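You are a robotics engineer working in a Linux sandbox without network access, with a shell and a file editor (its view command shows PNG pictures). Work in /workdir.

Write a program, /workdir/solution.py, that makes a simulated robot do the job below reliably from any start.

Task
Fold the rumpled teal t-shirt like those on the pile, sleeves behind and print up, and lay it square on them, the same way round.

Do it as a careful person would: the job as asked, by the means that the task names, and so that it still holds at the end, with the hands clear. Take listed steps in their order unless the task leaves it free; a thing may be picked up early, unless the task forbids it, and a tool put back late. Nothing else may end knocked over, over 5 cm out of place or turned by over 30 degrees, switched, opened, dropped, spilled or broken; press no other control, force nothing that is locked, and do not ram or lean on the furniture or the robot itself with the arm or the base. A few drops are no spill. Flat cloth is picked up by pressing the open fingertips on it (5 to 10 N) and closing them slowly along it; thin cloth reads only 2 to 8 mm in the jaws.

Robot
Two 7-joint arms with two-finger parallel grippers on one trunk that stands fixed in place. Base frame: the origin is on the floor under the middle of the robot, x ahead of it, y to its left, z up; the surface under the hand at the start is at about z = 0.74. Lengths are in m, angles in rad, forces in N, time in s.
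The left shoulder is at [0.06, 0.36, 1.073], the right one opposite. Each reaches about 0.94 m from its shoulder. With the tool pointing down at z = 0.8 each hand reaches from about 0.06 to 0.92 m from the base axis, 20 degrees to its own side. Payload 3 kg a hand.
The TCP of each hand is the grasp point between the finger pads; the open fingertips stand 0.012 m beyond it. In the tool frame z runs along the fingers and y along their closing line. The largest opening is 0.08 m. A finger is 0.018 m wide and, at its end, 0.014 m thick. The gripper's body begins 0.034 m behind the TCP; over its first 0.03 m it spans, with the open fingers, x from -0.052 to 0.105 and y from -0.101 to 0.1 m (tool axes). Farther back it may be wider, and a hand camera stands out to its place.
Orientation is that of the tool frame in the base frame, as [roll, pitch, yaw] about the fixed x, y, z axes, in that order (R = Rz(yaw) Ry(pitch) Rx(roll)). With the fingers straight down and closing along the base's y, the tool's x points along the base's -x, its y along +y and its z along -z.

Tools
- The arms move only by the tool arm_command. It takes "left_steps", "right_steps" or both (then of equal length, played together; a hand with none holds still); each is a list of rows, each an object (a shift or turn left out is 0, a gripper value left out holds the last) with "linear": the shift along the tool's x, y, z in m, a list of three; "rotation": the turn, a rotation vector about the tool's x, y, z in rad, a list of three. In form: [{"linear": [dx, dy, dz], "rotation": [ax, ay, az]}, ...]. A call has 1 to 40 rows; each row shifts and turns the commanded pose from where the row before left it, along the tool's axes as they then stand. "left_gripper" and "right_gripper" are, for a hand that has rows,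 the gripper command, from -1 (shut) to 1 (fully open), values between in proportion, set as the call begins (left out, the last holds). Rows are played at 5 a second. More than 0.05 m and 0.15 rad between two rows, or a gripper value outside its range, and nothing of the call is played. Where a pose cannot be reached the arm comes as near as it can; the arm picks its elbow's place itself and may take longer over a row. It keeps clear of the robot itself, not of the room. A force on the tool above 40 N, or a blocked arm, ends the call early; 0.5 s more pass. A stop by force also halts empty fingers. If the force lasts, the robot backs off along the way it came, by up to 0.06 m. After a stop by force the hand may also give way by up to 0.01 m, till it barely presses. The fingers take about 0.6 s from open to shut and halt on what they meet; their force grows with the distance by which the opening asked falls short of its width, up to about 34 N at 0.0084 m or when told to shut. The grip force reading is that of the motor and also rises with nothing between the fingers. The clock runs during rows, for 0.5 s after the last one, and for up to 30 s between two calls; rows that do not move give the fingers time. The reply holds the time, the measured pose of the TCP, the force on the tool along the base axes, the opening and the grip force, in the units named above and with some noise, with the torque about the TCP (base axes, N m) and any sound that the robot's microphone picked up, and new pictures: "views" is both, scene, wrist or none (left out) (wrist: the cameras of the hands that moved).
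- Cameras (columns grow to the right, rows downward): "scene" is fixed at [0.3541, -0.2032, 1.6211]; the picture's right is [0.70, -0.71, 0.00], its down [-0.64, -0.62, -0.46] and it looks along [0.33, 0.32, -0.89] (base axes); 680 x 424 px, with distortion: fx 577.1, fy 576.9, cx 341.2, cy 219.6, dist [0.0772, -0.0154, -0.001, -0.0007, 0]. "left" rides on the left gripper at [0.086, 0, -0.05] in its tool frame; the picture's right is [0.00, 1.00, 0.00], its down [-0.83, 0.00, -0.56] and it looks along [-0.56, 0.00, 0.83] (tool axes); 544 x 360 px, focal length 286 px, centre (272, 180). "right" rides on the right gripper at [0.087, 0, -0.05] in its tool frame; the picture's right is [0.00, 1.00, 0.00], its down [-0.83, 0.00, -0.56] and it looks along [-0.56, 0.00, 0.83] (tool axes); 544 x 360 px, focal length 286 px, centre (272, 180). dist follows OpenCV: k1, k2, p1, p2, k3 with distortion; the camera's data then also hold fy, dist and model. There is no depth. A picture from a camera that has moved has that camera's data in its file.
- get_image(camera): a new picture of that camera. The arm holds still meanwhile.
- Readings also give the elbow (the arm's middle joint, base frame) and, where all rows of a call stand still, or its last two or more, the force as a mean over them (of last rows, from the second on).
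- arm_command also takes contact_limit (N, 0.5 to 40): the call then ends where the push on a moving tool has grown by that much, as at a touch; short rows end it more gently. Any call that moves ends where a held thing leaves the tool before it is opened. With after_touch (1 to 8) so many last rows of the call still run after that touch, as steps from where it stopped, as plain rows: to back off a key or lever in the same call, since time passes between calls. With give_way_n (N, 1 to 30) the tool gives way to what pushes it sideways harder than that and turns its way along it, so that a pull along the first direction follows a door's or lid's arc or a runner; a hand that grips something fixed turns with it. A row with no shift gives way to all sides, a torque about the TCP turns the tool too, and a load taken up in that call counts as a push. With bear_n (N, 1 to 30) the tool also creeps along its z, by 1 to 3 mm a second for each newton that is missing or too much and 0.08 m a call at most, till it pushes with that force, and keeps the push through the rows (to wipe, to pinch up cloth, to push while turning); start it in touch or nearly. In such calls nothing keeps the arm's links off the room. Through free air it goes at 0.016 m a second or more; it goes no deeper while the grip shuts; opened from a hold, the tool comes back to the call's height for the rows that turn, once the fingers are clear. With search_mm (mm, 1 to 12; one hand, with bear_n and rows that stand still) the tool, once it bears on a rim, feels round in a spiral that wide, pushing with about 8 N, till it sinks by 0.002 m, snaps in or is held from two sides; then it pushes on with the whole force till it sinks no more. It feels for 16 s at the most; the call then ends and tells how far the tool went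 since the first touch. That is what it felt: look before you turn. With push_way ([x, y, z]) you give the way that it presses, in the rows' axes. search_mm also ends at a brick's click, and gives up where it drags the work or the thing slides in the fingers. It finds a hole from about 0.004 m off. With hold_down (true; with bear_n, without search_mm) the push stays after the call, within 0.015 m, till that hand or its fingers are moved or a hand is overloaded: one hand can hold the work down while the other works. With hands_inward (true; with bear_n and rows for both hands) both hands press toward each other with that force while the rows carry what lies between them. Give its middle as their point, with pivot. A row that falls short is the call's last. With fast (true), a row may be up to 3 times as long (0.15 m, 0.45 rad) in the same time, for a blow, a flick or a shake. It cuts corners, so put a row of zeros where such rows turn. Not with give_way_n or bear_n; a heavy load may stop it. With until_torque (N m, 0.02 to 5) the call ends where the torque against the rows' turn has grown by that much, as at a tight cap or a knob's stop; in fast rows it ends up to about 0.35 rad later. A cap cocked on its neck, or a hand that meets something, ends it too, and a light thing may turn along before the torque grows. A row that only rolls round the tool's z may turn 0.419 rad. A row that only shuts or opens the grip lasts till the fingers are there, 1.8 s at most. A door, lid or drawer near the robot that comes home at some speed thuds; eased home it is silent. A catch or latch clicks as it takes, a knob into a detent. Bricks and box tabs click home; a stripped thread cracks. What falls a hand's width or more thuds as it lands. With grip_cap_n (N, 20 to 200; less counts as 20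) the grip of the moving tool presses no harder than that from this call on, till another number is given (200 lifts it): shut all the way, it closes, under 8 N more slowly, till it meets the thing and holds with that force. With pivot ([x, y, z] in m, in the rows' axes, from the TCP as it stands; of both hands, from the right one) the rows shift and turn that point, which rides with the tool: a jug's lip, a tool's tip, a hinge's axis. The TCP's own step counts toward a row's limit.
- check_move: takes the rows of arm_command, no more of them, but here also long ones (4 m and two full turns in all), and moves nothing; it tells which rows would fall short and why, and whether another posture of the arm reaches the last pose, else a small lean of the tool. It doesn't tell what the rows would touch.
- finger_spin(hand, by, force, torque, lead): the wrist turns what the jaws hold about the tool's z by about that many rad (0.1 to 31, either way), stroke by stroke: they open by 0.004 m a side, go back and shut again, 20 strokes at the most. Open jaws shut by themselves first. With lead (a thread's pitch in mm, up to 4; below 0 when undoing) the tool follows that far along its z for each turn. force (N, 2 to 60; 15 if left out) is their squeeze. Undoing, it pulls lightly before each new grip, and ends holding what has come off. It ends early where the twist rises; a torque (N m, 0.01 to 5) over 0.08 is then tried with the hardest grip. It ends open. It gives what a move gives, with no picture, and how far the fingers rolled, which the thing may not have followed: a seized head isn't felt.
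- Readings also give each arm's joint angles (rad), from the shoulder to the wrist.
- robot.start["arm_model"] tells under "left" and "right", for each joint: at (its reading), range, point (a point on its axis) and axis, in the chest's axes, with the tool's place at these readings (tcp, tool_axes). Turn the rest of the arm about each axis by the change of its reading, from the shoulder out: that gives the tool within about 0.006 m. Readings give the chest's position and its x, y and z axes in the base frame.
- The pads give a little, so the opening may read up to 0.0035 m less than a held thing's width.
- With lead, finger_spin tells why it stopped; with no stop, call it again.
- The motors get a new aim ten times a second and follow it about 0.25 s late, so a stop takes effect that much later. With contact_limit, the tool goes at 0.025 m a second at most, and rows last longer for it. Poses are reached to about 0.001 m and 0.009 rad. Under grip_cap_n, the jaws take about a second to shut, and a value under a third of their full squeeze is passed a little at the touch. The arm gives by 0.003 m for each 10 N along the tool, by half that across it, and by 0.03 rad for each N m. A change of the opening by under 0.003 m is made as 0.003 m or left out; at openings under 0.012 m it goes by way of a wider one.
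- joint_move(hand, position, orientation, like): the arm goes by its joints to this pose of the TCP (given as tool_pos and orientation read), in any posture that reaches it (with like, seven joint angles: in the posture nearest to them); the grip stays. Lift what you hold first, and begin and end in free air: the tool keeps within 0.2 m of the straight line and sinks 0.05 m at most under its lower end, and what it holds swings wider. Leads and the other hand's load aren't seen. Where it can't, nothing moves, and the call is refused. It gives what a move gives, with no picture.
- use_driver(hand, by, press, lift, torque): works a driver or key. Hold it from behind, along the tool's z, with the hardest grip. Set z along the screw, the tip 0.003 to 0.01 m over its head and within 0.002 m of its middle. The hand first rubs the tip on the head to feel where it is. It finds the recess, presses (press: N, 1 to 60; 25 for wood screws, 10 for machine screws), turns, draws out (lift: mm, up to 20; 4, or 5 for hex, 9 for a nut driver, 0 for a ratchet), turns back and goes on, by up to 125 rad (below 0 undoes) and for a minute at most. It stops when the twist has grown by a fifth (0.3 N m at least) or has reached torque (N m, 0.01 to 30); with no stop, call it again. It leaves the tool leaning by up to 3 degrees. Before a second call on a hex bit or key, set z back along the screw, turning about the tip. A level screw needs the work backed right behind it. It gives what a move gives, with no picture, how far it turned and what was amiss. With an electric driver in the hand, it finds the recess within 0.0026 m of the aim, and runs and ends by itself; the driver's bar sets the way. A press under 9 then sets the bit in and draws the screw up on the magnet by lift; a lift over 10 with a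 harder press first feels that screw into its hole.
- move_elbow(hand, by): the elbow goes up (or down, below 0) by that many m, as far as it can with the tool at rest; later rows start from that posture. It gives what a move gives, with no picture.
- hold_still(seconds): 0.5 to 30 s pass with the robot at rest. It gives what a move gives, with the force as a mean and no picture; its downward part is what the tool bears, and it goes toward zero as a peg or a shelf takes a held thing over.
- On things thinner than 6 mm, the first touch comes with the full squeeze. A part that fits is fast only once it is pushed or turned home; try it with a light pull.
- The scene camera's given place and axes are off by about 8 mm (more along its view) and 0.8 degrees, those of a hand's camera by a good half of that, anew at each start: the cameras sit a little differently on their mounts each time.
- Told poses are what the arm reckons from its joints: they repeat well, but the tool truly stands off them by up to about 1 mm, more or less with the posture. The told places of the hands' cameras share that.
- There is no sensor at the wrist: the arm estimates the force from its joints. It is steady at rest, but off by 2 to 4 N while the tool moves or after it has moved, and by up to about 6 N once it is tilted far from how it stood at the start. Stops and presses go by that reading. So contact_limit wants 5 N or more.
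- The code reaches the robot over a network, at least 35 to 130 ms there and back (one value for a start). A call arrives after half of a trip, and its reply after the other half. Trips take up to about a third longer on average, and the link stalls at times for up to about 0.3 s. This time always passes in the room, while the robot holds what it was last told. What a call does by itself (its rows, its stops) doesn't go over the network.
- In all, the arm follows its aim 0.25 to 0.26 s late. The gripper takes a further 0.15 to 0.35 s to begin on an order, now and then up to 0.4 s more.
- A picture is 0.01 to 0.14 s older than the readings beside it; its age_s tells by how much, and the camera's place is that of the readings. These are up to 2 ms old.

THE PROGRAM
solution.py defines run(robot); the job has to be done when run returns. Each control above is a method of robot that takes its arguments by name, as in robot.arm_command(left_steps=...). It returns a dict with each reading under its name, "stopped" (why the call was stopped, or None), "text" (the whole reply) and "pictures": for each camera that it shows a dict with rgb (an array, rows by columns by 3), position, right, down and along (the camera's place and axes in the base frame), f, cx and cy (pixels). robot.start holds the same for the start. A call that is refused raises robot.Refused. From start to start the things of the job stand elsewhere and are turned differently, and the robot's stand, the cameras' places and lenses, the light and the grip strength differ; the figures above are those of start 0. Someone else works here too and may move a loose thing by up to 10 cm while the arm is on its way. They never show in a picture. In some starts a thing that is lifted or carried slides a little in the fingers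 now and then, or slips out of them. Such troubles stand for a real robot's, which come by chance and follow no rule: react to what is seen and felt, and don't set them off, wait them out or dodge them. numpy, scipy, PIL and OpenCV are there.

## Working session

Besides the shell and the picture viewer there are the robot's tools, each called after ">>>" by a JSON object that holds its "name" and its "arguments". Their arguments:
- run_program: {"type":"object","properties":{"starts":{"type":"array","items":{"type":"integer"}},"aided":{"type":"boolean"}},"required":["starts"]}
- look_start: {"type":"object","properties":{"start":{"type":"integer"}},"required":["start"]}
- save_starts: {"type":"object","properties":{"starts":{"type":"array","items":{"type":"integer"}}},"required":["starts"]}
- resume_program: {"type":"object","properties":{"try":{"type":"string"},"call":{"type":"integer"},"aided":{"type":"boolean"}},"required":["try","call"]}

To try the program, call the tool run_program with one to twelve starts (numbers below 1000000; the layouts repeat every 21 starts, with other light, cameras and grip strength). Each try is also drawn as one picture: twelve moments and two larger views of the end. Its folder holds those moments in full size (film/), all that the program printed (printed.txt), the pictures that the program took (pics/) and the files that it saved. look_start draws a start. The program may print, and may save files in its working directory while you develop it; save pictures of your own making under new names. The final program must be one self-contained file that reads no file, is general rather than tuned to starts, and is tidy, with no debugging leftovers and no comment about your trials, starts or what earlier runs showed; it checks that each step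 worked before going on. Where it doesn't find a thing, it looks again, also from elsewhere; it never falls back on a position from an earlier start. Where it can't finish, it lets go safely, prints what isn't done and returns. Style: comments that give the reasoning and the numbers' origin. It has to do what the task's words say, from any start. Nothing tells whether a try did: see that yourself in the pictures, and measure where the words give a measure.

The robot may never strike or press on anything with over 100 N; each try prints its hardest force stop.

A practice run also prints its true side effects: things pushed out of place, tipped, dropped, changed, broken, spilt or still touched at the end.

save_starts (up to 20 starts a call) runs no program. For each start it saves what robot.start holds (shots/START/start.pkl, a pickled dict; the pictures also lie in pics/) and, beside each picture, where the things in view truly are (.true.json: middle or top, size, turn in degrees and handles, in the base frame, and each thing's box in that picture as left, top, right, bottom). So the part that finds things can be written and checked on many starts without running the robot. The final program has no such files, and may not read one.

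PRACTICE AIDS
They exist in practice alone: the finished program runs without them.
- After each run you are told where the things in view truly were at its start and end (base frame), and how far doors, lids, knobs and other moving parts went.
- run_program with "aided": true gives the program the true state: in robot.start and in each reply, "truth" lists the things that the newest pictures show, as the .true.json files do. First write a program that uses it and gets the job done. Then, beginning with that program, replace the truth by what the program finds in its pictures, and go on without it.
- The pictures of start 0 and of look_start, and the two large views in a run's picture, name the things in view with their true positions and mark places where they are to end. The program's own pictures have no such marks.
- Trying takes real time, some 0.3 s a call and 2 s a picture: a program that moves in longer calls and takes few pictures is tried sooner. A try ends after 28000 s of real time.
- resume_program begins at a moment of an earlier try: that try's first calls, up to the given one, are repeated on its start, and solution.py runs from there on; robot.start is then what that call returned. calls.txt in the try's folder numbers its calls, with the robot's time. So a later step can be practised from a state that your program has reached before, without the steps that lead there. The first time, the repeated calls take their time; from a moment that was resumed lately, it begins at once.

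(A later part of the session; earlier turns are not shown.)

```bash
cd /workdir; cat src/a_head.py src/b_vision.py
```

```text
"""Fold the rumpled t-shirt like those on the pile and lay it on them."""
import contextlib
import itertools

import cv2
import numpy as np
from scipy import ndimage
from scipy.optimize import least_squares
from scipy.spatial.transform import Rotation

HANDS = ("left", "right")
SIDE = {"left": 1, "right": -1}
OTHER = {"left": "right", "right": "left"}

TABLE = 0.74
PILE_TOP = TABLE + 0.042            # two folded shirts of 21 mm
PILE_SIZE = np.array([0.213, 0.176])  # outline of a folded shirt: length, width


class Setback(Exception):
    """A step did not come out as planned."""


class Miss(Setback):
    """The fingers got hold of nothing, so the shirt lies as it did."""


# ---------------------------------------------------------------- plane geometry

def wrap(a):
    return (a + np.pi) % (2 * np.pi) - np.pi


def unit(v):
    return np.asarray(v, float) / np.linalg.norm(v)


def way(a):
    return np.array([np.cos(a), np.sin(a)])


def angle(v):
    return np.arctan2(v[1], v[0])


def across(v):
    """v turned a quarter to the left."""
    return np.array([-v[1], v[0]])


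def at(p, z):
    return np.array([p[0], p[1], z])


class Frame:
    """A place in the table's plane with two unit axes, which may be mirrored."""

    def __init__(self, origin, heading, mirror=1):
        self.origin, self.heading, self.mirror = np.asarray(origin, float), wrap(heading), mirror
        self.along = way(heading)
        self.aside = mirror * across(self.along)

    def world(self, local):
        return self.origin + np.asarray(local) @ [self.along, self.aside]

    def local(self, points):
        return (np.asarray(points)[..., :2] - self.origin) @ np.transpose([self.along, self.aside])

    def beyond(self, points, size):
        """How far points lie outside a rectangle of that size round the origin."""
        return (np.abs(self.local(points)) - size / 2).max(-1)


# ---------------------------------------------------------------- pictures

# Pictures are redrawn as maps of the table: rows run towards the robot, columns to its right.
CELL = 0.002
MAP_CORNER = np.array([1.2, 0.95])
MAP = MAP_CORNER - CELL * np.stack(np.mgrid[:550, :900], -1)


def project(picture, points):
    """Pixels of points in a hand camera's picture."""
    d = np.asarray(points, float) - picture["position"]
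    depth = np.maximum(d @ picture["along"], 1e-3)
    return np.stack([picture["cx"] + picture["f"] * (d @ picture["right"]) / depth,
                     picture["cy"] + picture["f"] * (d @ picture["down"]) / depth], -1)


def redraw(picture, z):
    """The picture as a map of the level z, black where the camera does not look."""
    pixels = project(picture, np.dstack([MAP, np.full(MAP.shape[:2], z)])).astype("f4")
    return cv2.remap(picture["rgb"].astype("f4"), pixels[..., 0], pixels[..., 1], cv2.INTER_LINEAR)


def teal(image):
    """Green against red is 0.3 on the cloth, and 0 or less on table, floor and robot."""
    red, green, _ = cv2.split(cv2.GaussianBlur(image, (0, 0), 0.8))
    return (green - red) / (green + red + 12) > 0.09


def area(mask):
    return mask.sum() * CELL ** 2


def regions(mask, least):
    """The connected parts of a mask of at least that area (m²), largest first."""
    labels, count = ndimage.label(mask)
    areas = np.bincount(labels.ravel(), minlength=count + 1)[1:] * CELL ** 2
    return [labels == i + 1 for i in np.argsort(-areas) if areas[i] >= least]


def cloth_and_print(image):
    """Masks of all cloth, and of what it encloses that is brighter than itself."""
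    plain = ndimage.binary_opening(teal(image))
    cloth = ndimage.binary_fill_holes(plain)
    red = image[..., 0]
    return cloth, cloth & ~plain & (red > 1.5 * np.median(red[plain]) if plain.any() else False)


def edge_distance(mask):
    """A function for the distance of points from the mask's edge, negative inside."""
    field = CELL * (cv2.distanceTransform((~mask).astype("u1"), cv2.DIST_L2, 5)
                    - cv2.distanceTransform(mask.astype("u1"), cv2.DIST_L2, 5))
    return lambda points: ndimage.map_coordinates(
        field, np.moveaxis((MAP_CORNER - points) / CELL, -1, 0), order=1, mode="nearest")


def rim(mask):
    """The points along the outline of a mask, in order."""
    contours, _ = cv2.findContours(mask.astype("u1"), cv2.RETR_EXTERNAL, cv2.CHAIN_APPROX_NONE)
    column, row = max(contours, key=len)[:, 0].T
    return MAP[row, column]


def trace(corners, step=0.008):
    """Points along a line through these corners."""
    corners = np.asarray(corners, float)
    run = np.r_[0, np.cumsum(np.linalg.norm(np.diff(corners, axis=0), axis=1))]
    marks = np.linspace(0, run[-1], int(run[-1] / step) + 1)
    return np.stack([np.interp(marks, run, c) for c in corners.T], -1)


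def settle(distance, outline, frame):
    """Shift and turn a frame till an outline given in it lies on the mask's edge.

    Returns the new frame and the outline's distances from the edge."""
    middle = outline.mean(0)

    def moved(x):
        turned = Frame((0, 0), frame.heading + x[2], frame.mirror)
        return Frame(frame.world(middle) + x[:2] - turned.world(middle), turned.heading, frame.mirror)

    # Misfits over 3 mm count for less and less, so a hidden stretch does not pull.
    fit = least_squares(lambda x: np.r_[distance(moved(x).world(outline)), 0.05 * x[:2], 0.01 * x[2]],
                        np.zeros(3), loss="cauchy", f_scale=0.003, x_scale=[1, 1, 8])
    return moved(fit.x), fit.fun[:-3]


# The outline of a folded shirt, from its middle towards the collar and to its side: the
# shoulders slope, the collar's corners stand highest. Its print lies 45 mm below the middle.
FOLDED = trace([(0.097, 0), (0.106, 0.048), (0.088, 0.086), (-0.1, 0.084), (-0.106, 0.07),
                (-0.106, -0.07), (-0.1, -0.084), (0.088, -0.086), (0.106, -0.048), (0.097, 0)])
PRINT_BELOW = 0.045


def print_marks(image):
    """The middles of all prints in a map, each weighted by its brightness."""
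    _, ink = cloth_and_print(image)
    marks = []
    for patch in regions(ndimage.binary_dilation(ink, iterations=5), 0.003):
        red = image[..., 0][patch]
        weight = np.maximum(red - np.percentile(red, 25) * 1.25, 0)
        marks.append(weight @ MAP[patch] / weight.sum())
    return marks


def find_folded(picture, z):
    """Frames of all folded shirts that show their print, the best fitting first."""
    image = redraw(picture, z)
    distance = edge_distance(cloth_and_print(image)[0])
    found = []
    for mark in print_marks(image):
        guesses = [Frame(mark + PRINT_BELOW * way(a), a) for a in np.arange(0, 2 * np.pi, 0.05)]
        guess = min(guesses, key=lambda f: np.minimum(np.abs(distance(f.world(FOLDED))), 0.02).mean())
        frame, gaps = settle(distance, FOLDED, guess)
        if np.mean(np.abs(gaps) < 0.008) > 0.6 and gaps.max() < 0.02:
            found.append((np.abs(gaps).mean(), frame))
    return [frame for _, frame in sorted(found, key=lambda f: f[0])]


# Half the flat shirt's outline, measured in pictures: from the middle of the hem towards
# the collar, and towards one side.
LENGTH, HALF_WIDTH = 0.44, 0.154
COLLAR_CORNER, SLEEVE_TIP = np.array([LENGTH, 0.048]), np.array([0.335, 0.25])
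NECK = trace([(0.433, -0.035), (0.427, -0.017), (0.427, 0.017), COLLAR_CORNER, (0.431, 0.062), (0.408, 0.125)], 0.005)
FLANK = trace([(0.397, 0.155), SLEEVE_TIP, (0.258, 0.198), (0.272, 0.16), (0, HALF_WIDTH)])


def find_neck(mask, mirrors):
    """Where the flat shirt's collar and far shoulder best fit the mask's edge. Returns frame and misfit.

    The frame's mirror is -1 with the collar to the left, and 1 with it to the right."""
    distance, places = edge_distance(mask), rim(mask)[::2, None]

    def misfit(frame, shifts=0):
        # Other cloth may hide an edge, but no edge can lie on the bare table.
        gaps = [distance(shifts + frame.world(part[::2])) for part in (NECK, FLANK)]
        neck, flank = (np.where(gap > 0, gap, np.minimum(-gap, 0.012)).mean(-1) for gap in gaps)
        return neck + 0.15 * flank  # sleeve and flank swing about, so they count for less

    fits = []
    for mirror, turn in itertools.product(mirrors, np.arange(-1.2, 1.2, 0.1)):
        turned = Frame((0, 0), turn - mirror * np.pi / 2, mirror)
        shifts = places - turned.world(COLLAR_CORNER)
        fits.append(settle(distance, NECK, Frame(shifts[misfit(turned, shifts).argmin(), 0], turned.heading, mirror))[0])
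    frame = min(fits, key=misfit)
    return frame, misfit(frame)


def is_sleeve(mask, corner):
    """Whether the outline has a dent, the armpit, close to a corner. Beside hem corners it is straight within 8 mm."""
    hull = cv2.convexHull(MAP[mask & (np.linalg.norm(MAP - corner, axis=-1) < 0.13)].astype("f4"))[:, 0]
    return edge_distance(mask)(trace([*hull, hull[0]])).max() > 0.0085


def tip(points, direction, inset=0.016):
    """Where to pinch the corner of the cloth that stands out farthest in a direction."""
    reach = points @ direction
    end = points[reach > reach.max() - 0.004]
    end = end[np.linalg.norm(end - end.mean(0), axis=1).argmin()]
    near = points[np.linalg.norm(points - end, axis=1) < 0.04]
    return end + inset * unit(near.mean(0) - end)


def hem_corner(mask, neck):
    """Where to pinch the hem corner on the side of that shoulder."""
    return tip(MAP[mask], unit(neck.aside - 1.2 * neck.along))


def near_edge(mask):
    """A frame along the mask's near edge, from right to left, and how far that edge bulges."""
    columns = np.flatnonzero(mask.any(0))[35:-25]  # without the sloping shoulder and the hem
    x, y = MAP[len(mask) - 1 - mask[::-1, columns].argmax(0), columns].T
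    line = np.polyfit(y, x, 1)
    start = y.min() - 25 * CELL
    return Frame((np.polyval(line, start), start), angle((line[0], 1)), -1), np.abs(np.polyval(line, y) - x).max()


def rectangle(mask):
    """Frame, size and filled share of the rectangle round a mask; the frame points about to the right."""
    outline = rim(mask)
    turned = min((Frame((0, 0), turn - np.pi / 2) for turn in np.arange(-0.5, 0.5, 0.01)),
                 key=lambda frame: np.ptp(frame.local(outline), axis=0).prod())
    local = turned.local(outline)
    size = np.ptp(local, axis=0) + CELL
    middle = turned.world((local.min(0) + local.max(0)) / 2)
    return Frame(middle, turned.heading), size, area(mask) / size.prod()


def end_corners(mask, frame, inset):
    """Where the hands pinch the two corners of the end that the frame points at."""
    along, aside = frame.local(MAP[mask]).T
    grips = {}
    for hand, side in SIDE.items():
        out = (side * aside[along > along.max() - 0.04]).max() - 0.016
        grips[hand] = frame.world((along[np.abs(side * aside - out) < 0.008].max() - inset, side * out))
    return grips


def untidiness(picture, pile):
    """The worst fault of the shirt on the pile, as a share of what is allowed."""
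    cloth, ink = cloth_and_print(redraw(picture, PILE_TOP + 0.012))
    top = next((part for part in regions(cloth, 0.004) if pile.beyond(MAP[part], PILE_SIZE).min() < -0.05), None)
    if top is None or not 0.0025 < area(ink & top) < 0.006:  # the whole print covers 0.004 m²
        return np.inf
    outline = pile.local(rim(top))
    size, middle = np.ptp(outline, axis=0), (outline.min(0) + outline.max(0)) / 2
    along, aside = (outline - middle).T
    sticks_out = max(out.max() - np.median(out[(out > 0) & (np.abs(other) < straight)])
                     for out, other, straight in ((aside, along, 0.085), (-aside, along, 0.085), (-along, aside, 0.06)))
    # The collar's corners stand out farthest, about 0.1 m apart.
    first = aside[along.argmax()]
    second = aside[np.where(np.abs(np.abs(aside - first) - 0.1) < 0.02, along, -1).argmax()]
    print_off = pile.local(MAP[ink & top].mean(0)) - middle + (PRINT_BELOW - 0.012, 0)
    # Size and edges may be 25 mm off, and the pile's rounded sides reach 6 mm beyond the outline that
    # shows from above. A shirt of the pile fills 0.92 of its rectangle, one that is askew under 0.84.
    faults = [(size - PILE_SIZE).max() / 0.034, pile.beyond(rim(top), PILE_SIZE).max() / 0.027, sticks_out / 0.015,
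              (1 - area(top) / size.prod()) / 0.16, abs(first + second) / 2 / 0.025, np.abs(print_off).max() / 0.025]
    return max(faults)
```

```bash
cd /workdir; cat src/c_arm.py src/d_arms.py
```

```text
# ---------------------------------------------------------------- the arms' geometry
#
# A pose is [x, y, z, heading, lean x, lean y]. The heading points from the hand's camera to
# its fingers, and the jaws close across it; the lean tips the fingers that way from straight
# down. The functions here take whole arrays of poses.

def shoulder(hand):
    return np.array([0.06, 0.36 * SIDE[hand], 1.073])


def tool_axes(poses):
    poses = np.asarray(poses, float)
    none = np.zeros(poses.shape[:-1])
    lean = Rotation.from_rotvec(np.stack([poses[..., 5], -poses[..., 4], none], -1))
    spin = Rotation.from_rotvec(np.stack([none, none, poses[..., 3]], -1))
    return (lean * spin).as_matrix() @ np.diag([-1.0, 1.0, -1.0])


def usual(hand, heading):
    """The same heading within the wrist's range, whose middle points 0.8 rad inwards."""
    return wrap(heading + 0.8 * SIDE[hand]) - 0.8 * SIDE[hand]


def dot(a, b):
    return (a * b).sum(-1, keepdims=True)


def overreach(hand, poses):
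    """By about how many metres poses are out of reach; negative within it."""
    poses = np.asarray(poses, float)
    axes = tool_axes(poses)
    # The wrist lies 0.207 m behind the TCP and 0.088 m off the tool's axis (arm model).
    back = shoulder(hand) - (poses[..., :3] - 0.207 * axes[..., 2])
    along = dot(back, axes[..., 2])[..., 0]
    too_far = np.hypot(along, np.sqrt(dot(back, back)[..., 0] - along ** 2) - 0.088) - 0.70
    out = poses[..., :2] - shoulder(hand)[:2]
    radius = np.linalg.norm(out, axis=-1)
    # The last joint turns the heading 1.8 rad outwards and 3.35 rad inwards from straight out.
    outwards = SIDE[hand] * (poses[..., 3] - np.arctan2(out[..., 1], out[..., 0]))
    twisted = 0.1 * np.maximum(outwards - 1.8, -3.35 - outwards)
    # Close to the shoulder the elbow cannot fold enough to point the fingers outwards.
    lean = dot(axes[..., :2, 2], out)[..., 0] / radius
    cramped = 0.2 * (lean - 1.3 * (radius - 0.25) - 1.2 * np.maximum(0, poses[..., 2] - 0.9))
    return np.max([too_far, twisted, cramped], axis=0)


# The lowest corners of the gripper's body and camera, in the tool's axes.
UNDERSIDE = np.array([(x, s * y, -0.034) for x, y in ((0.105, 0.025), (0.03, 0.1), (-0.03, 0.1), (-0.052, 0.04))
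                      for s in (1, -1)])


def in_base(places, axes, points):
    return places[..., None, :3] + np.einsum("...ij,nj->...ni", axes, points)


def tip_height(lean):
    """How far the fingertips (12 mm beyond the TCP, 18 mm wide) reach below the TCP."""
    return 0.012 * np.cos(lean) + 0.009 * np.abs(np.sin(lean))


# Balls that cover gripper, camera and flange: place in the tool's axes, and radius.
HAND_BALLS = np.array([*((0, y, -0.07, 0.036) for y in np.linspace(-0.07, 0.07, 5)), (0.08, 0, -0.06, 0.032),
                       (0, 0, -0.13, 0.055), (0, 0, -0.17, 0.047), (0, 0, -0.21, 0.047), (0, 0, -0.25, 0.045)])
# Balls that cover the forearm, which bends round the wrist on its inner side: distance from
# the wrist towards the elbow and towards that side, and radius.
FOREARM_BALLS = np.array([(0, 0, 0.052), (0, 0.04, 0.052), (0, 0.08, 0.052), (0.05, 0.08, 0.035), (0.1, 0.08, 0.035),
                          (0.15, 0.08, 0.035), (0.21, 0, 0.06), (0.26, 0, 0.06), (0.31, 0, 0.06)])
BALL_RADII = np.r_[HAND_BALLS[:, 3], FOREARM_BALLS[:, 2]].astype("f4")


class Linkage:
    """One arm's joints, from the robot's arm model. Each method takes a whole array of postures."""

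    def __init__(self, hand, start):
        model = start["arm_model"][hand]
        self.side, self.rest, self.range = SIDE[hand], np.array(model["at"]), np.array(model["range"])
        self.points = np.array(model["point"] + [model["tcp"]]) + start["chest position"]
        self.axes, self.tool = np.array(model["axis"]), np.transpose(model["tool_axes"])

    def frames(self, joints):
        """The points on the joints' axes and the TCP, the joints' axes, and the tool's axes."""
        turned = np.tile(np.eye(3), (len(joints), 1, 1))
        points, axes = [np.tile(self.points[0], (len(joints), 1))], []
        for axis, link, change in zip(self.axes, np.diff(self.points, axis=0), (joints - self.rest).T):
            turned = turned @ Rotation.from_rotvec(np.outer(change, axis)).as_matrix()
            axes.append(turned @ axis)
            points.append(points[-1] + turned @ link)
        return np.stack(points, 1), np.stack(axes, 1), turned @ self.tool

    def follow(self, joints, start, goals):
        """The postures after going straight to each goal pose, with the least joint motion, as the arm does."""
        joints = np.tile(joints, (len(goals), 1))
        steps = int(np.abs((goals - start) / [0.06, 0.06, 0.06, 0.3, 0.2, 0.2]).max()) + 1
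        for share in np.minimum(np.arange(1, steps + 3) / steps, 1):
            poses = start + share * (goals - start)
            points, axes, tool = self.frames(joints)
            error = np.c_[poses[:, :3] - points[:, 7], Rotation.from_matrix(tool_axes(poses) @ tool.swapaxes(1, 2)).as_rotvec()]
            effect = np.dstack([np.cross(axes, points[:, 7:] - points[:, :7]), axes])
            joints += (effect @ np.linalg.solve(effect.swapaxes(1, 2) @ effect + 3e-4 * np.eye(6), error[..., None]))[..., 0]
        return joints

    def room(self, joints):
        """How far the joint nearest to its end is from it."""
        return np.minimum(joints - self.range[:, 0], self.range[:, 1] - joints).min(1)

    def balls(self, joints):
        points, axes, tool = self.frames(joints)
        forearm = points[:, 4:5] + self.side * (FOREARM_BALLS[:, :1] * axes[:, 4:5] - FOREARM_BALLS[:, 1:2] * axes[:, 5:6])
        return np.concatenate([in_base(points[:, 7], tool, HAND_BALLS[:, :3]), forearm], 1).astype("f4")


def arm_gaps(left, right):
    """The gap between the arms for each pair out of two arrays of their balls. The robot stops at about 0.01."""
    squares = dot(left, left)[:, :, None] + dot(right, right)[..., 0] - 2 * np.tensordot(left, right, (2, 2))
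    return (np.sqrt(np.abs(squares)) - BALL_RADII[:, None, None] - BALL_RADII).min((1, 3))


# ---------------------------------------------------------------- driving the arms

LEANS = [(0, 0)] + [r * way(a) for r in np.arange(0.15, 1.1, 0.15) for a in np.arange(12) * np.pi / 6]
EITHER_WAY = (0, np.pi)


class Arms:
    """Both arms with their jaws and cameras."""

    def __init__(self, robot):
        self.robot, self.reading = robot, robot.start
        self.links = {hand: Linkage(hand, robot.start) for hand in HANDS}
        self.aim = {}        # commanded places of hands that rest on something
        self.holding = set()
        self.pile = None     # its frame, with the heading towards the collar
        self.edge = 0        # x of the table's near edge
        self.mount_error = {hand: np.zeros(6) for hand in HANDS}

    def place(self, hand):
        return np.array(self.reading[hand + "_tool_pos"], float)

    def axes(self, hand):
        return Rotation.from_euler("xyz", self.reading[hand + "_orientation"]).as_matrix()

    def pose(self, hand):
        axes = self.axes(hand)
        lean = axes[:2, 2] / np.sinc(np.arccos(np.clip(-axes[2, 2], -1, 1)) / np.pi)
        upright = Rotation.from_rotvec([-lean[1], lean[0], 0]).apply(axes[:, 1])
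        return np.r_[self.place(hand), usual(hand, angle(upright) - np.pi / 2), lean]

    def shifted(self, hand, by):
        return self.pose(hand) + np.r_[by, 0, 0, 0]

    def joints(self, hand):
        return np.array(self.reading[hand + "_joint angles"], float)

    def gaps(self, poses):
        """The gap between the arms for each pair out of {hand: array of poses}, reached from where they are."""
        return arm_gaps(*(link.balls(link.follow(self.joints(hand), self.pose(hand), poses[hand]))
                          for hand, link in self.links.items()))

    # -- choosing how to hold the hands

    def options(self, hand, point, heading, swing=0.4, flips=None):
        """The best poses at a point, with headings up to swing from the one wished, their costs and faults.

        With flips, the turns that may be added, they are poses for a pinch: the point is on
        the surface, and the hand leans only so that both fingertips stay level."""
        turns = np.linspace(-swing, swing, 2 * int(np.ceil(swing / 0.2)) + 1)
        if flips:
            rows = [(*(point[:2] - 0.006 * np.sin(lean) * way(h)), point[2] + tip_height(lean) + 0.0005,
                     h, *(lean * way(h)), abs(turn))
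                    for turn, flip, lean in itertools.product(turns, flips, np.arange(-0.6, 0.51, 0.1))
                    for h in [usual(hand, heading + turn + flip)]]
        else:
            rows = [(*point, heading + turn, *lean, abs(turn)) for turn in turns for lean in LEANS]
        poses, turned = np.array(rows)[:, :6], np.array(rows)[:, 6]
        corners = in_base(poses, tool_axes(poses), UNDERSIDE)
        floor = np.where(corners[..., 0] > self.edge - 0.015, TABLE + 0.012, 0)
        if self.pile:
            floor[self.pile.beyond(corners, PILE_SIZE) < 0.025] = PILE_TOP + 0.003
        faults = np.maximum(overreach(hand, poses), 0) + np.maximum((floor - corners[..., 2]).max(1), 0)
        # A centimetre of fault outweighs any lean, turn or twist of the wrist.
        costs = (100 * faults + 0.3 * turned + 0.3 * np.linalg.norm(poses[:, 4:], axis=1)
                 + 0.03 * np.abs(poses[:, 3] + 0.8 * SIDE[hand]))
        best = np.argsort(costs)[:120]
        return poses[best], costs[best], faults[best]

    def reaches(self, wishes, swing=0.4, flips=None):
        """Whether each hand of {hand: (point, heading)} can get there, the other arm apart."""
        return all(self.options(hand, *wish, swing, flips)[2][0] <= 0 for hand, wish in wishes.items())

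    def plan(self, stages, swing=0.4, flips=None):
        """Poses for a list of {hand: (point, heading)}, and by how much the worst falls short.

        The arms' joints are followed along the way, to keep them off their ends and the arms apart."""
        joints, last = {hand: self.joints(hand) for hand in HANDS}, {hand: self.pose(hand) for hand in HANDS}
        path, worst = [], 0
        for wishes in stages:
            poses, costs, faults, postures = {}, {}, {}, {}
            for hand, link in self.links.items():
                if hand not in wishes:
                    poses[hand], costs[hand], faults[hand] = last[hand][None], np.zeros(1), np.zeros(1)
                else:
                    poses[hand], costs[hand], faults[hand] = self.options(hand, *wishes[hand], swing, flips)
                postures[hand] = link.follow(joints[hand], last[hand], poses[hand])
                costs[hand] = (costs[hand] + 4 * np.maximum(0.15 - link.room(postures[hand]), 0)
                               + 0.2 * np.linalg.norm(poses[hand][:, 4:] - last[hand][4:], axis=1) * (not flips))
            gaps = arm_gaps(*(link.balls(postures[hand]) for hand, link in self.links.items()))
            total = 25 * np.maximum(0.05 - gaps, 0) + 100 * np.maximum(0.02 - gaps, 0) + np.add.outer(costs["left"], costs["right"])
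            pair = np.unravel_index(total.argmin(), total.shape)
            for hand, i in zip(HANDS, pair):
                joints[hand], last[hand] = postures[hand][i], poses[hand][i]
                worst = max(worst, faults[hand][i], 0.015 - gaps[pair])
            path.append({hand: last[hand] for hand in wishes})
        return path, worst

    def carry(self, stages, swing=0.4, step=0.045):
        """Move through a list of {hand: (point, heading)}."""
        self.move(self.plan(stages, swing)[0], step)

    def turned(self, points, turn=0):
        """{hand: point} with each hand's present heading plus turn."""
        return {hand: (point, self.pose(hand)[3] + turn) for hand, point in points.items()}

    # -- moving

    def command(self, **arguments):
        self.reading = self.robot.arm_command(**arguments)
        for hand in list(self.holding):
            if self.reading[hand + "_width"] < 0.0007:  # empty jaws read 0, cloth 2 mm or more
                self.holding.discard(hand)
                raise Setback(f"the cloth slipped from the {hand} hand")
        return self.reading["stopped"]

    def move(self, stages, step=0.045, jaws=None, **limits):
        """Go straight from each {hand: pose} to the next. Returns True if a limit ended it.

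        jaws is the opening to set, one for all hands that move or {hand: opening}."""
        hands = [hand for hand in HANDS if any(hand in stage for stage in stages)]
        now = {hand: np.r_[self.aim.pop(hand, self.place(hand)), self.pose(hand)[3:]] for hand in hands}
        axes = {hand: self.axes(hand) for hand in hands}
        rows = {hand: [] for hand in hands}
        for stage in stages:
            change = {hand: stage.get(hand, now[hand]) - now[hand] for hand in hands}
            count = int(max(max(np.linalg.norm(c[:3]) / step, np.linalg.norm(c[3:]) / 0.125)
                            for c in change.values())) + 1
            for hand, _ in itertools.product(hands, range(count)):
                now[hand] = now[hand] + change[hand] / count
                turn = Rotation.from_matrix(axes[hand].T @ tool_axes(now[hand])).as_rotvec()
                turn /= max(1, np.linalg.norm(turn) / 0.148)
                rows[hand].append({"linear": (axes[hand].T @ change[hand][:3] / count).tolist(),
                                   "rotation": turn.tolist()})
                axes[hand] = axes[hand] @ Rotation.from_rotvec(turn).as_matrix()
        for first in range(0, len(rows[hands[0]]), 40):
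            arguments = {hand + "_steps": rows[hand][first:first + 40] for hand in hands}
            if jaws is not None:
                arguments.update({hand + "_gripper": (jaws[hand] if isinstance(jaws, dict) else jaws) / 0.04 - 1
                                  for hand in hands})
            stopped = self.command(**arguments, **limits)
            if stopped and limits:
                return True
            if stopped:
                raise Setback(stopped)
        return False

    def set_elbow(self, hand, outwards=0.0):
        """Swing the elbow straight up, or about that many rad outwards, with the hand in free air.

        Left to themselves the elbows wander, till the forearms meet or a shoulder joint is at its end."""
        like = self.joints(hand)
        bearing = -SIDE[hand] * angle(self.place(hand) - shoulder(hand))
        like[[0, 1, 2, 4]] = np.array([bearing, 0.3, 0, 0]) + outwards * np.array([-1, 0.5, 1.6, -0.8])
        if np.abs(like - self.joints(hand))[[0, 2]].max() > 0.35:
            # If it is refused, the moves that follow are planned for the posture that the arm has.
            with contextlib.suppress(self.robot.Refused):
                self.reading = self.robot.joint_move(hand=hand, position=self.place(hand).tolist(), like=like.tolist(),
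                                                     orientation=list(self.reading[hand + "_orientation"]))

    def set_jaws(self, hands, opening):
        # Rows that barely move, since a row that stands still waits for the slowly closing jaws.
        arguments = {}
        for hand in hands:
            arguments[hand + "_steps"] = [{"linear": [0.0002 * sign, 0, 0]} for sign in (1, -1)]
            arguments[hand + "_gripper"] = opening / 0.04 - 1
        self.command(**arguments)

    def pinch(self, wishes, swing=0.4, opening=0.03, clear=0.07, flips=EITHER_WAY, least=0.001):
        """Press the open fingertips on the cloth at {hand: (point, heading)} and close them.

        It is a miss unless all jaws then read more than least."""
        (poses,), fault = self.plan([{hand: (at(p, TABLE) if len(p) == 2 else p, heading)
                                      for hand, (p, heading) in wishes.items()}], swing, flips)
        if fault > 0.012:
            raise Miss("the cloth is out of reach")
        # The steps shrink towards the table, as the arm overshoots a sudden stop. The cloth's
        # own thickness then gives the 5 to 10 N of pressure.
        self.move([{hand: pose + [0, 0, above, 0, 0, 0] for hand, pose in poses.items()}
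                   for above in (clear, 0.022, 0.009, 0.003, 0)], jaws=opening)
        if max(np.linalg.norm(self.place(hand) - pose[:3]) for hand, pose in poses.items()) > 0.025:
            raise Miss("a hand did not get to the cloth")
        self.aim.update({hand: pose[:3] for hand, pose in poses.items()})
        self.set_jaws(poses, 0.013)  # gather the cloth first, then squeeze it
        self.set_jaws(poses, 0)
        # Jaws that met a thick bunch halt with under 10 N; shut anew, they press with over 20 N.
        weak = [hand for hand in poses if self.reading[hand + "_finger_force"] < 15]
        if weak:
            self.set_jaws(weak, max(self.reading[hand + "_width"] for hand in weak) + 0.003)
            self.set_jaws(weak, 0)
        caught = {hand for hand in poses if self.reading[hand + "_width"] > least}
        self.holding |= caught
        if caught != set(poses):
            raise Miss("the fingers missed the cloth")

    def stretch(self, direction, by):
        """Move the hands apart along a direction, gently. Returns the pull between them in N."""
        self.move([{hand: self.shifted(hand, at(SIDE[hand] * by / 2 * direction, 0)) for hand in HANDS}],
                  step=0.005, contact_limit=8)
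        return np.subtract(self.reading["right_wrist_force"], self.reading["left_wrist_force"])[:2] @ direction / 2

    def release(self, hands, opening=0.03, rise=0.07):
        hands = list(hands)
        self.holding -= set(hands)
        self.set_jaws(hands, opening)
        self.move([{hand: self.shifted(hand, [0, 0, rise]) for hand in hands}])

    def brush_off(self, direction):
        """Let go at the end of a fold, and brush on over the cloth.

        Its edge is doubled back in the jaws. The rear finger strokes it out, while the hand
        tips so that the front finger clears what lies ahead."""
        self.holding.clear()
        self.set_jaws(HANDS, 0.055)
        self.move([{hand: self.pose(hand) + np.r_[0.05 * direction, up, 0, 0.2 * direction] for hand in HANDS}
                   for up in (0.005, 0.07)], step=0.02)

    # -- cameras

    def raw_picture(self, hand):
        return self.robot.get_image(camera=hand)["pictures"][hand]

    def picture(self, hand):
        return remounted(self.raw_picture(hand), self.mount_error[hand])


def remounted(picture, error):
    """The picture with its camera shifted and turned by error, given in the camera's axes."""
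    axes = np.transpose([picture["right"], picture["down"], picture["along"]])
    right, down, along = (axes @ Rotation.from_rotvec(error[3:]).as_matrix()).T
    return {**picture, "position": picture["position"] + axes @ error[:3],
            "right": right, "down": down, "along": along}


def camera_pose(target, heading, lean, distance, off_centre=(0, 0)):
    """The pose from which a hand's camera sees the target that far off its axis (tangents)."""
    pose = np.r_[0, 0, 0, heading, lean * way(heading)]
    right, down = off_centre
    ray = unit([-0.56 - 0.83 * down, right, 0.83 - 0.56 * down])  # the camera's axes in the tool's
    pose[:3] = target - tool_axes(pose) @ ([0.086, 0, -0.05] + distance * ray)
    return pose


def parked(hand):
    return np.array([0.42, 0.56 * SIDE[hand], 1.06, -0.5 * SIDE[hand], 0, 0])
```

```bash
cd /workdir; sed -n 1,300p src/e_job.py
```

```text
# ---------------------------------------------------------------- the job
#
# The shirt is folded on the "bench": the table along its near edge in front of the robot. It
# lies there across the robot's view with its collar to the left, so that the left hand always
# takes the farther of two grips and the arms never cross.

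# The folds' distances from the shirt's middle line. Together they are 8 mm narrower than the pile,
# as they open when the shirt is lifted; the near one, which lies inside, opens the most.
NEAR_FOLD, FAR_FOLD = 0.078, 0.09
WIDTH = NEAR_FOLD + FAR_FOLD
LOW = TABLE + 0.024          # height of a hand that lets go of cloth just above the table
INWARDS = {hand: -SIDE[hand] * np.pi / 2 for hand in HANDS}
TIME_ALLOWED = 2200          # s: six times what the job takes when nothing goes wrong
REFOLD_UNTIL = 1300          # s: a fresh start later than this might not get finished
ALL_WAYS = np.arange(0, 2 * np.pi, np.pi / 12)


class Job:
    def __init__(self, robot):
        self.arms = Arms(robot)
        self.bench = None    # middle of the line along which the shirt's near fold is laid
        self.home = None     # where the pile belongs
        self.stage = "heap"  # how the last step should have left the shirt
        self.turns = 0       # turn-overs since it was last shaken out
        self.misses = 0      # pinches in a row that came up empty
        self.picks = 0       # corners picked from heaps
        self.refolds = 0     # times it was taken off the pile for not being neat

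    # -- looking

    def viewpoint(self, hand, target, distance):
        """The reachable pose that looks most nearly straight down on a target."""
        poses = np.array([camera_pose(at(target, TABLE), heading * SIDE[hand], lean, distance)
                          for heading in (0, -0.4, -0.8, -1.2) for lean in (-0.45, -0.3, -0.15, 0, 0.15)])
        return poses[np.maximum(overreach(hand, poses), -0.005).argmin()]

    def survey(self):
        """Find the pile and the table's edge, and learn how the cameras sit."""
        arms = self.arms
        for x, y in ((0.46, 0.27), (0.55, 0.2), (0.42, 0.45)):
            arms.move([{hand: np.array([x, y * SIDE[hand], 1.28, 0, -0.35, 0]) for hand in HANDS}], jaws=0.08)
            pictures = [arms.picture(hand) for hand in HANDS]
            piles = [pile for picture in pictures[::-1] for pile in find_folded(picture, PILE_TOP - 0.005)]
            if piles:
                break
        else:
            raise Setback("no pile of folded shirts is in sight")
        arms.pile = piles[0]
        for hand in HANDS:
            self.calibrate(hand)
        self.find_pile()
        self.home = arms.pile
        left = remounted(pictures[0], arms.mount_error["left"])
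        # The floor is less than half as bright as the table; where cloth lies, there is table.
        band = redraw(left, TABLE)[:, np.abs(MAP[0, :, 1] - y) < 0.25]
        bare, xs = ~teal(band), MAP[:, 0, 0]
        dark = bare & (band[..., 0] < 0.5 * np.median(band[bare & (np.abs(xs - 0.7) < 0.1)[:, None], 0]))
        arms.edge = xs[(xs < 0.62) & (dark.mean(1) > 0.6)].max()
        self.choose_bench()

    def calibrate(self, hand):
        """Find a camera's error on its mount from the pile's print, seen in six different ways.

        Uncorrected it puts things up to 2 cm off, more than a pinch at an edge allows."""
        arms = self.arms
        mark = at(arms.pile.world((-PRINT_BELOW, 0)), PILE_TOP - 0.005)
        outwards = angle(mark - shoulder(hand))
        arms.move([{OTHER[hand]: parked(OTHER[hand])}])
        pictures, pixels = [], []
        for turn, right, down, wish in ((-0.9, 0.55, -0.3, 0.35), (-0.5, -0.55, 0.05, 0.5), (0, 0, 0.3, 0.6),
                                        (0.7, -0.55, -0.3, 0.3), (1.5, 0.55, 0.05, 0.55), (2.6, 0, -0.35, 0.45)):
            ways = sorted(itertools.product(np.arange(0.25, 0.7, 0.05), (-0.45, -0.2, 0, 0.2, 0.4)),
                          key=lambda w: abs(w[0] - wish) + 0.1 * abs(w[1]))
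            poses = np.array([camera_pose(mark, outwards - SIDE[hand] * turn, lean, distance,
                                          (right * SIDE[hand], down)) for distance, lean in ways])
            free = ((overreach(hand, poses) < -0.005) & (poses[:, 2] > 0.93) & (poses[:, 0] > 0.36)
                    & (arms.gaps({hand: poses, OTHER[hand]: parked(OTHER[hand])[None]}).ravel() > 0.07))
            if not free.any():
                continue
            arms.move([{hand: poses[free.argmax()]}])
            picture = arms.raw_picture(hand)
            marks = [m for m in print_marks(redraw(picture, mark[2])) if np.linalg.norm(m - mark[:2]) < 0.05]
            if marks:
                pictures.append(picture)
                pixels.append(project(picture, at(marks[0], mark[2])))

        def misfit(x):
            seen = [project(remounted(p, x[:6]), mark + x[6:]) - pixel for p, pixel in zip(pictures, pixels)]
            # Pixels are good to 0.5; the mounts to 4 mm and 0.4 degrees along each axis.
            return np.r_[np.ravel(seen) / 0.5, x / np.repeat([0.004, 0.007, 0.05], 3)]

        fit = least_squares(misfit, np.zeros(9), loss="soft_l1", f_scale=2, x_scale=0.005)
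        arms.mount_error[hand] = fit.x[:6]

    def choose_bench(self):
        """Work as near as the arms can fold, and as far from the pile as the right hand reaches."""
        x = max(self.arms.edge + 0.035, shoulder("left")[0] + 0.37)
        farthest = shoulder("right")[1] + np.sqrt(0.835 ** 2 - (x - shoulder("right")[0]) ** 2)
        self.bench = np.array([x, min(farthest - LENGTH / 2 - 0.01, 0.14)])

    def sight_pile(self, top):
        """Update the pile's place from the right camera. Returns whether it was found."""
        arms = self.arms
        for pile in find_folded(arms.picture("right"), top - 0.005):
            if np.linalg.norm(pile.origin - arms.pile.origin) < 0.13:
                arms.pile = pile
                return True
        return False

    def view_pile(self):
        self.arms.move([{"left": parked("left"), "right": self.viewpoint("right", self.arms.pile.origin, 0.42)}],
                       jaws=0.08)

    def find_pile(self, top=PILE_TOP):
        self.view_pile()
        return self.sight_pile(top)

    def shirt_in(self, picture, z=TABLE + 0.003):
        """Masks of the shirt and of its print, without the pile; None if it does not show."""
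        cloth, ink = cloth_and_print(redraw(picture, z))
        eye = picture["position"]
        for level in (z, PILE_TOP):
            cloth &= self.arms.pile.beyond(eye[:2] + (MAP - eye[:2]) * (eye[2] - level) / (eye[2] - z),
                                           PILE_SIZE) > 0.016
        found = regions(ndimage.binary_opening(cloth, iterations=2), 0.004)
        return (found[0], found[0] & ink) if found else None

    def look(self, z=TABLE + 0.003):
        """With the hands clear, look at the pile again and at the shirt, if need be from elsewhere."""
        arms = self.arms
        for aside in (0, 0.3, -0.25):
            views = {"left": self.viewpoint("left", self.bench + [0.16, aside], 0.54),
                     "right": self.viewpoint("right", arms.pile.origin - [0, 0.1], 0.42)}
            if arms.gaps({hand: view[None] for hand, view in views.items()}) < 0.05:
                views["right"] = parked("right")
            arms.move([views], jaws=0.08)
            for hand in HANDS:
                arms.set_elbow(hand)
            before = arms.pile.origin
            if self.sight_pile(PILE_TOP) and np.linalg.norm(arms.pile.origin - before) > 0.03:
                # Someone else has moved the pile; it then belongs where they put it.
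                self.home = Frame(self.home.origin + arms.pile.origin - before, self.home.heading)
            seen = self.shirt_in(arms.picture("left"), z)
            if seen:
                return seen
        return None

    # -- spreading the shirt out

    def pinch_corner(self, mask, directions, preferred):
        """Pinch the slimmest corner that stands out in one of the directions. Returns the hand, or None."""
        arms, points, choices = self.arms, MAP[mask], []
        for a in directions:
            point = tip(points, way(a), 0.018 + 0.007 * self.misses)
            if point[0] < arms.edge + 0.015 or arms.pile.beyond(point, PILE_SIZE) < 0.05:
                continue
            bulk = np.sum(np.linalg.norm(points - point, axis=1) < 0.04) * CELL ** 2
            choices += [(bulk + 0.002 * (hand != preferred), hand, point, a) for hand in HANDS
                        if arms.reaches({hand: (at(point, TABLE), a)}, 0.8, EITHER_WAY)]
        if not choices:
            return None
        choices.sort(key=lambda choice: choice[0])
        _, hand, point, a = choices[0]
        if self.stage == "heap":  # another corner for each new heap, lest the same thing happen again
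            _, hand, point, a = choices[2 * (self.picks % 4) % len(choices)]
            self.picks += 1
        self.pinch_alone(hand, point, a)
        return hand

    def pinch_alone(self, hand, point, heading):
        self.arms.move([{OTHER[hand]: parked(OTHER[hand])}])
        # Jaws this wide straddle a corner and take both layers; from on top they take only the upper one.
        self.arms.pinch({hand: (point, heading)}, swing=0.8, opening=0.055, clear=0.1)

    def pinch_lowest(self, holder):
        """Let the shirt hang from one hand, trail it out, and pinch its far end with the other."""
        arms, free, side = self.arms, OTHER[holder], SIDE[holder]
        # It hangs 0.55 m long at most; the hand ends far enough off to drag its end straight.
        top = np.array([self.bench[0] + 0.1, self.bench[1] - 0.05 - 0.1 * side, TABLE + 0.56])
        while not arms.reaches({holder: (top, INWARDS[holder] / 2)}):
            top[1] += 0.02 * side
        path = [arms.place(holder) + [0, 0, 0.18], top, at(top + [0, 0.45 * side, 0], TABLE + 0.15)]
        stages = [{holder: arms.options(holder, point, INWARDS[holder] / 2)[0][0]} for point in path]
        stages[0][free] = parked(free)
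        arms.move(stages)
        arms.move([{free: self.viewpoint(free, top[:2] + [0.02, 0.02 * side], 0.38)}], jaws=0.08)
        for inset, opening in ((0.02, 0.045), (0.026, 0.06), (0.035, 0.075)):
            seen = self.shirt_in(arms.picture(free))
            if not seen:
                raise Setback("the shirt's trailing end is not in sight")
            view = arms.pose(free)
            try:
                arms.pinch({free: (tip(MAP[seen[0]], [0, -side], inset), INWARDS[free] * 0.8)}, opening=opening)
                return free
            except Miss:
                arms.release([free])
                arms.move([{free: view}], jaws=0.08)
        raise Setback("the fingers missed the shirt's trailing end")

    def lay(self, span, drop, skew=0.0, turn=0.0, taut=False):
        """Stretch the held shirt to span, let it hang by drop, and drag it flat towards the robot.

        The left hand ends on the bench's line and the right one skew nearer; on the way both turn
        by turn. Returns how far apart the cloth let the hands go."""
        arms = self.arms
        line = Frame(self.bench - [skew / 2, 0], -np.arcsin(skew / span))

        def pair(ahead, height, apart):
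            return {hand: at(line.world((ahead, SIDE[hand] * apart / 2)), height) for hand in HANDS}

        # Its lower end touches down 8 cm too far out, so that the last stretch smooths it.
        far = drop + 0.08
        while far > 0.2 and not arms.reaches(arms.turned(pair(far, TABLE + drop, span), turn)):
            far -= 0.01
        apart = min(span - 0.02, np.linalg.norm(arms.place("left") - arms.place("right")))
        rise = max(TABLE + 0.12, *(arms.place(hand)[2] for hand in HANDS))
        arms.carry([arms.turned({hand: at(arms.place(hand), rise) for hand in HANDS}),
                    arms.turned(pair(far - 0.03, TABLE + drop + 0.05, apart), turn + line.heading)])
        pull = arms.stretch(line.aside, span - apart)
        for _ in range(4 * taut):
            if pull < 2.5:  # a slacker side sags into a pleat from the held shoulder to the far armpit
                pull = arms.stretch(line.aside, 0.007)
        span = np.linalg.norm(arms.place("left") - arms.place("right"))
        arms.carry([arms.turned(pair(ahead, z, span)) for ahead, z in (
            (far, TABLE + drop + 0.02), (far - 0.08, TABLE + drop - 0.06), (0.08, TABLE + 0.07), (0, LOW))])
        return span

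    def shake_out(self, holder):
        """From one corner, get hold of the opposite one, and lay the shirt down by the two.

        Whatever is held, the end that hangs lowest is a corner; the end that hangs lowest from a
        corner mostly lies diagonally opposite. Laid down by them, the shirt shows one of its sides."""
        self.pinch_lowest(holder)
        self.lay(0.49, 0.34)
        self.arms.release(HANDS)
        self.turns = 0
        return "shaken"

    def shake_again(self, mask):
        """Shake the shirt out from the corner that is most likely to leave a sleeve in the left hand.

        Hanging from a sleeve also frees the other sleeve and sets front and back right on each other."""
        left, right = (tip(MAP[mask], way(a), 0) for a in (0.8, -0.8))
        if is_sleeve(mask, left):
            holder = self.pinch_corner(mask, [0.8], "left")
        elif is_sleeve(mask, right):
            holder = self.pinch_corner(mask, [-0.8], "left")
        elif min(left[0], right[0]) - MAP[mask][:, 0].min() > 0.255:
            # It was laid down by both sleeves, and the whole hem lies far out.
            holder = self.pinch_corner(mask, [-0.8], "right")
        else:  # the sleeves are hidden; they fall out when it hangs from a shoulder
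            holder = self.pinch_corner(mask, [1.2], "left")
        return self.shake_out(holder) if holder else "heap"

    def turn_over(self, mask, neck, tuck):
        """Lift the far side by its shoulder and its hem corner, and lay the shirt down turned over.

        The held sleeve comes to lie on top and the other side falls open. With tuck, the hem corner
        is then folded in."""
        arms = self.arms
        deeper = 0.004 * self.misses
        # The jaws gather 15 mm from either side, so the grip lies that far beyond the fold.
        grip = np.array([0.408, NEAR_FOLD + 0.015])
        top, corner = neck.world(grip - [deeper, 0]), hem_corner(mask, neck)
        side = Frame(corner, angle(top - corner) - np.pi / 2)  # points outwards, with the shoulder to its left
        span = np.linalg.norm(grip - (0.011, HALF_WIDTH - 0.011))
        if self.stage == "shaken":  # the corner is folded to a point, which is taken whole
            hem, opening = (side.world((0, deeper)), side.heading + INWARDS["right"]), 0.04
        else:  # straddle the corner: held by one layer only, front and back would slide on each other
            hem, opening = (side.world((0.001 - deeper, deeper - 0.001)), side.heading - np.pi / 4), 0.055
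            span -= 0.008
        arms.pinch({"left": (top, angle(-neck.along - 0.37 * neck.aside)), "right": hem},
                   opening={"left": 0.03, "right": opening})
        # Of the flap at the hem, 44 mm are in the jaws, hang from them or go round the fold.
        reached = self.lay(span, grip[1] + SLEEVE_TIP[1] - 0.014, tuck * (HALF_WIDTH - NEAR_FOLD - 0.044),
                           -side.heading, taut=True)
        tuck = tuck and reached > span - 0.025  # if it is shorter, the hand holds a crease and not the corner
        if tuck:
            self.fold(arms.place("left")[:2], way(0), LOW)
        arms.release(HANDS)
        self.turns += 1
        return "tucked" if tuck else "turned"

    # -- folding

    def fold(self, line, normal, height, arch=0.7):
        """Carry what the hands hold over a line in an arch, to its mirror image."""
        arms = self.arms
        held = {hand: arms.place(hand) for hand in HANDS}
        out = {hand: (p[:2] - line) @ normal for hand, p in held.items()}
        stages = [{hand: at(p[:2] - normal * out[hand] * (1 - np.cos(a)),
                            p[2] + (height - p[2]) * a / np.pi + arch * abs(out[hand]) * np.sin(a))
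                   for hand, p in held.items()} for a in np.linspace(0, np.pi, 8)[1:]]
        arms.carry([arms.turned(stage) for stage in stages], step=0.03)

    def far_side(self, mask, neck):
        """The line for the far fold and the grips at the far sleeve and hem, or None if the shirt lies amiss."""
        near, bulge = near_edge(mask)
        points = MAP[mask]
        sleeve = tip(points[near.local(points)[:, 0] > 0.5 * near.local(points)[:, 0].max()], near.aside,
```

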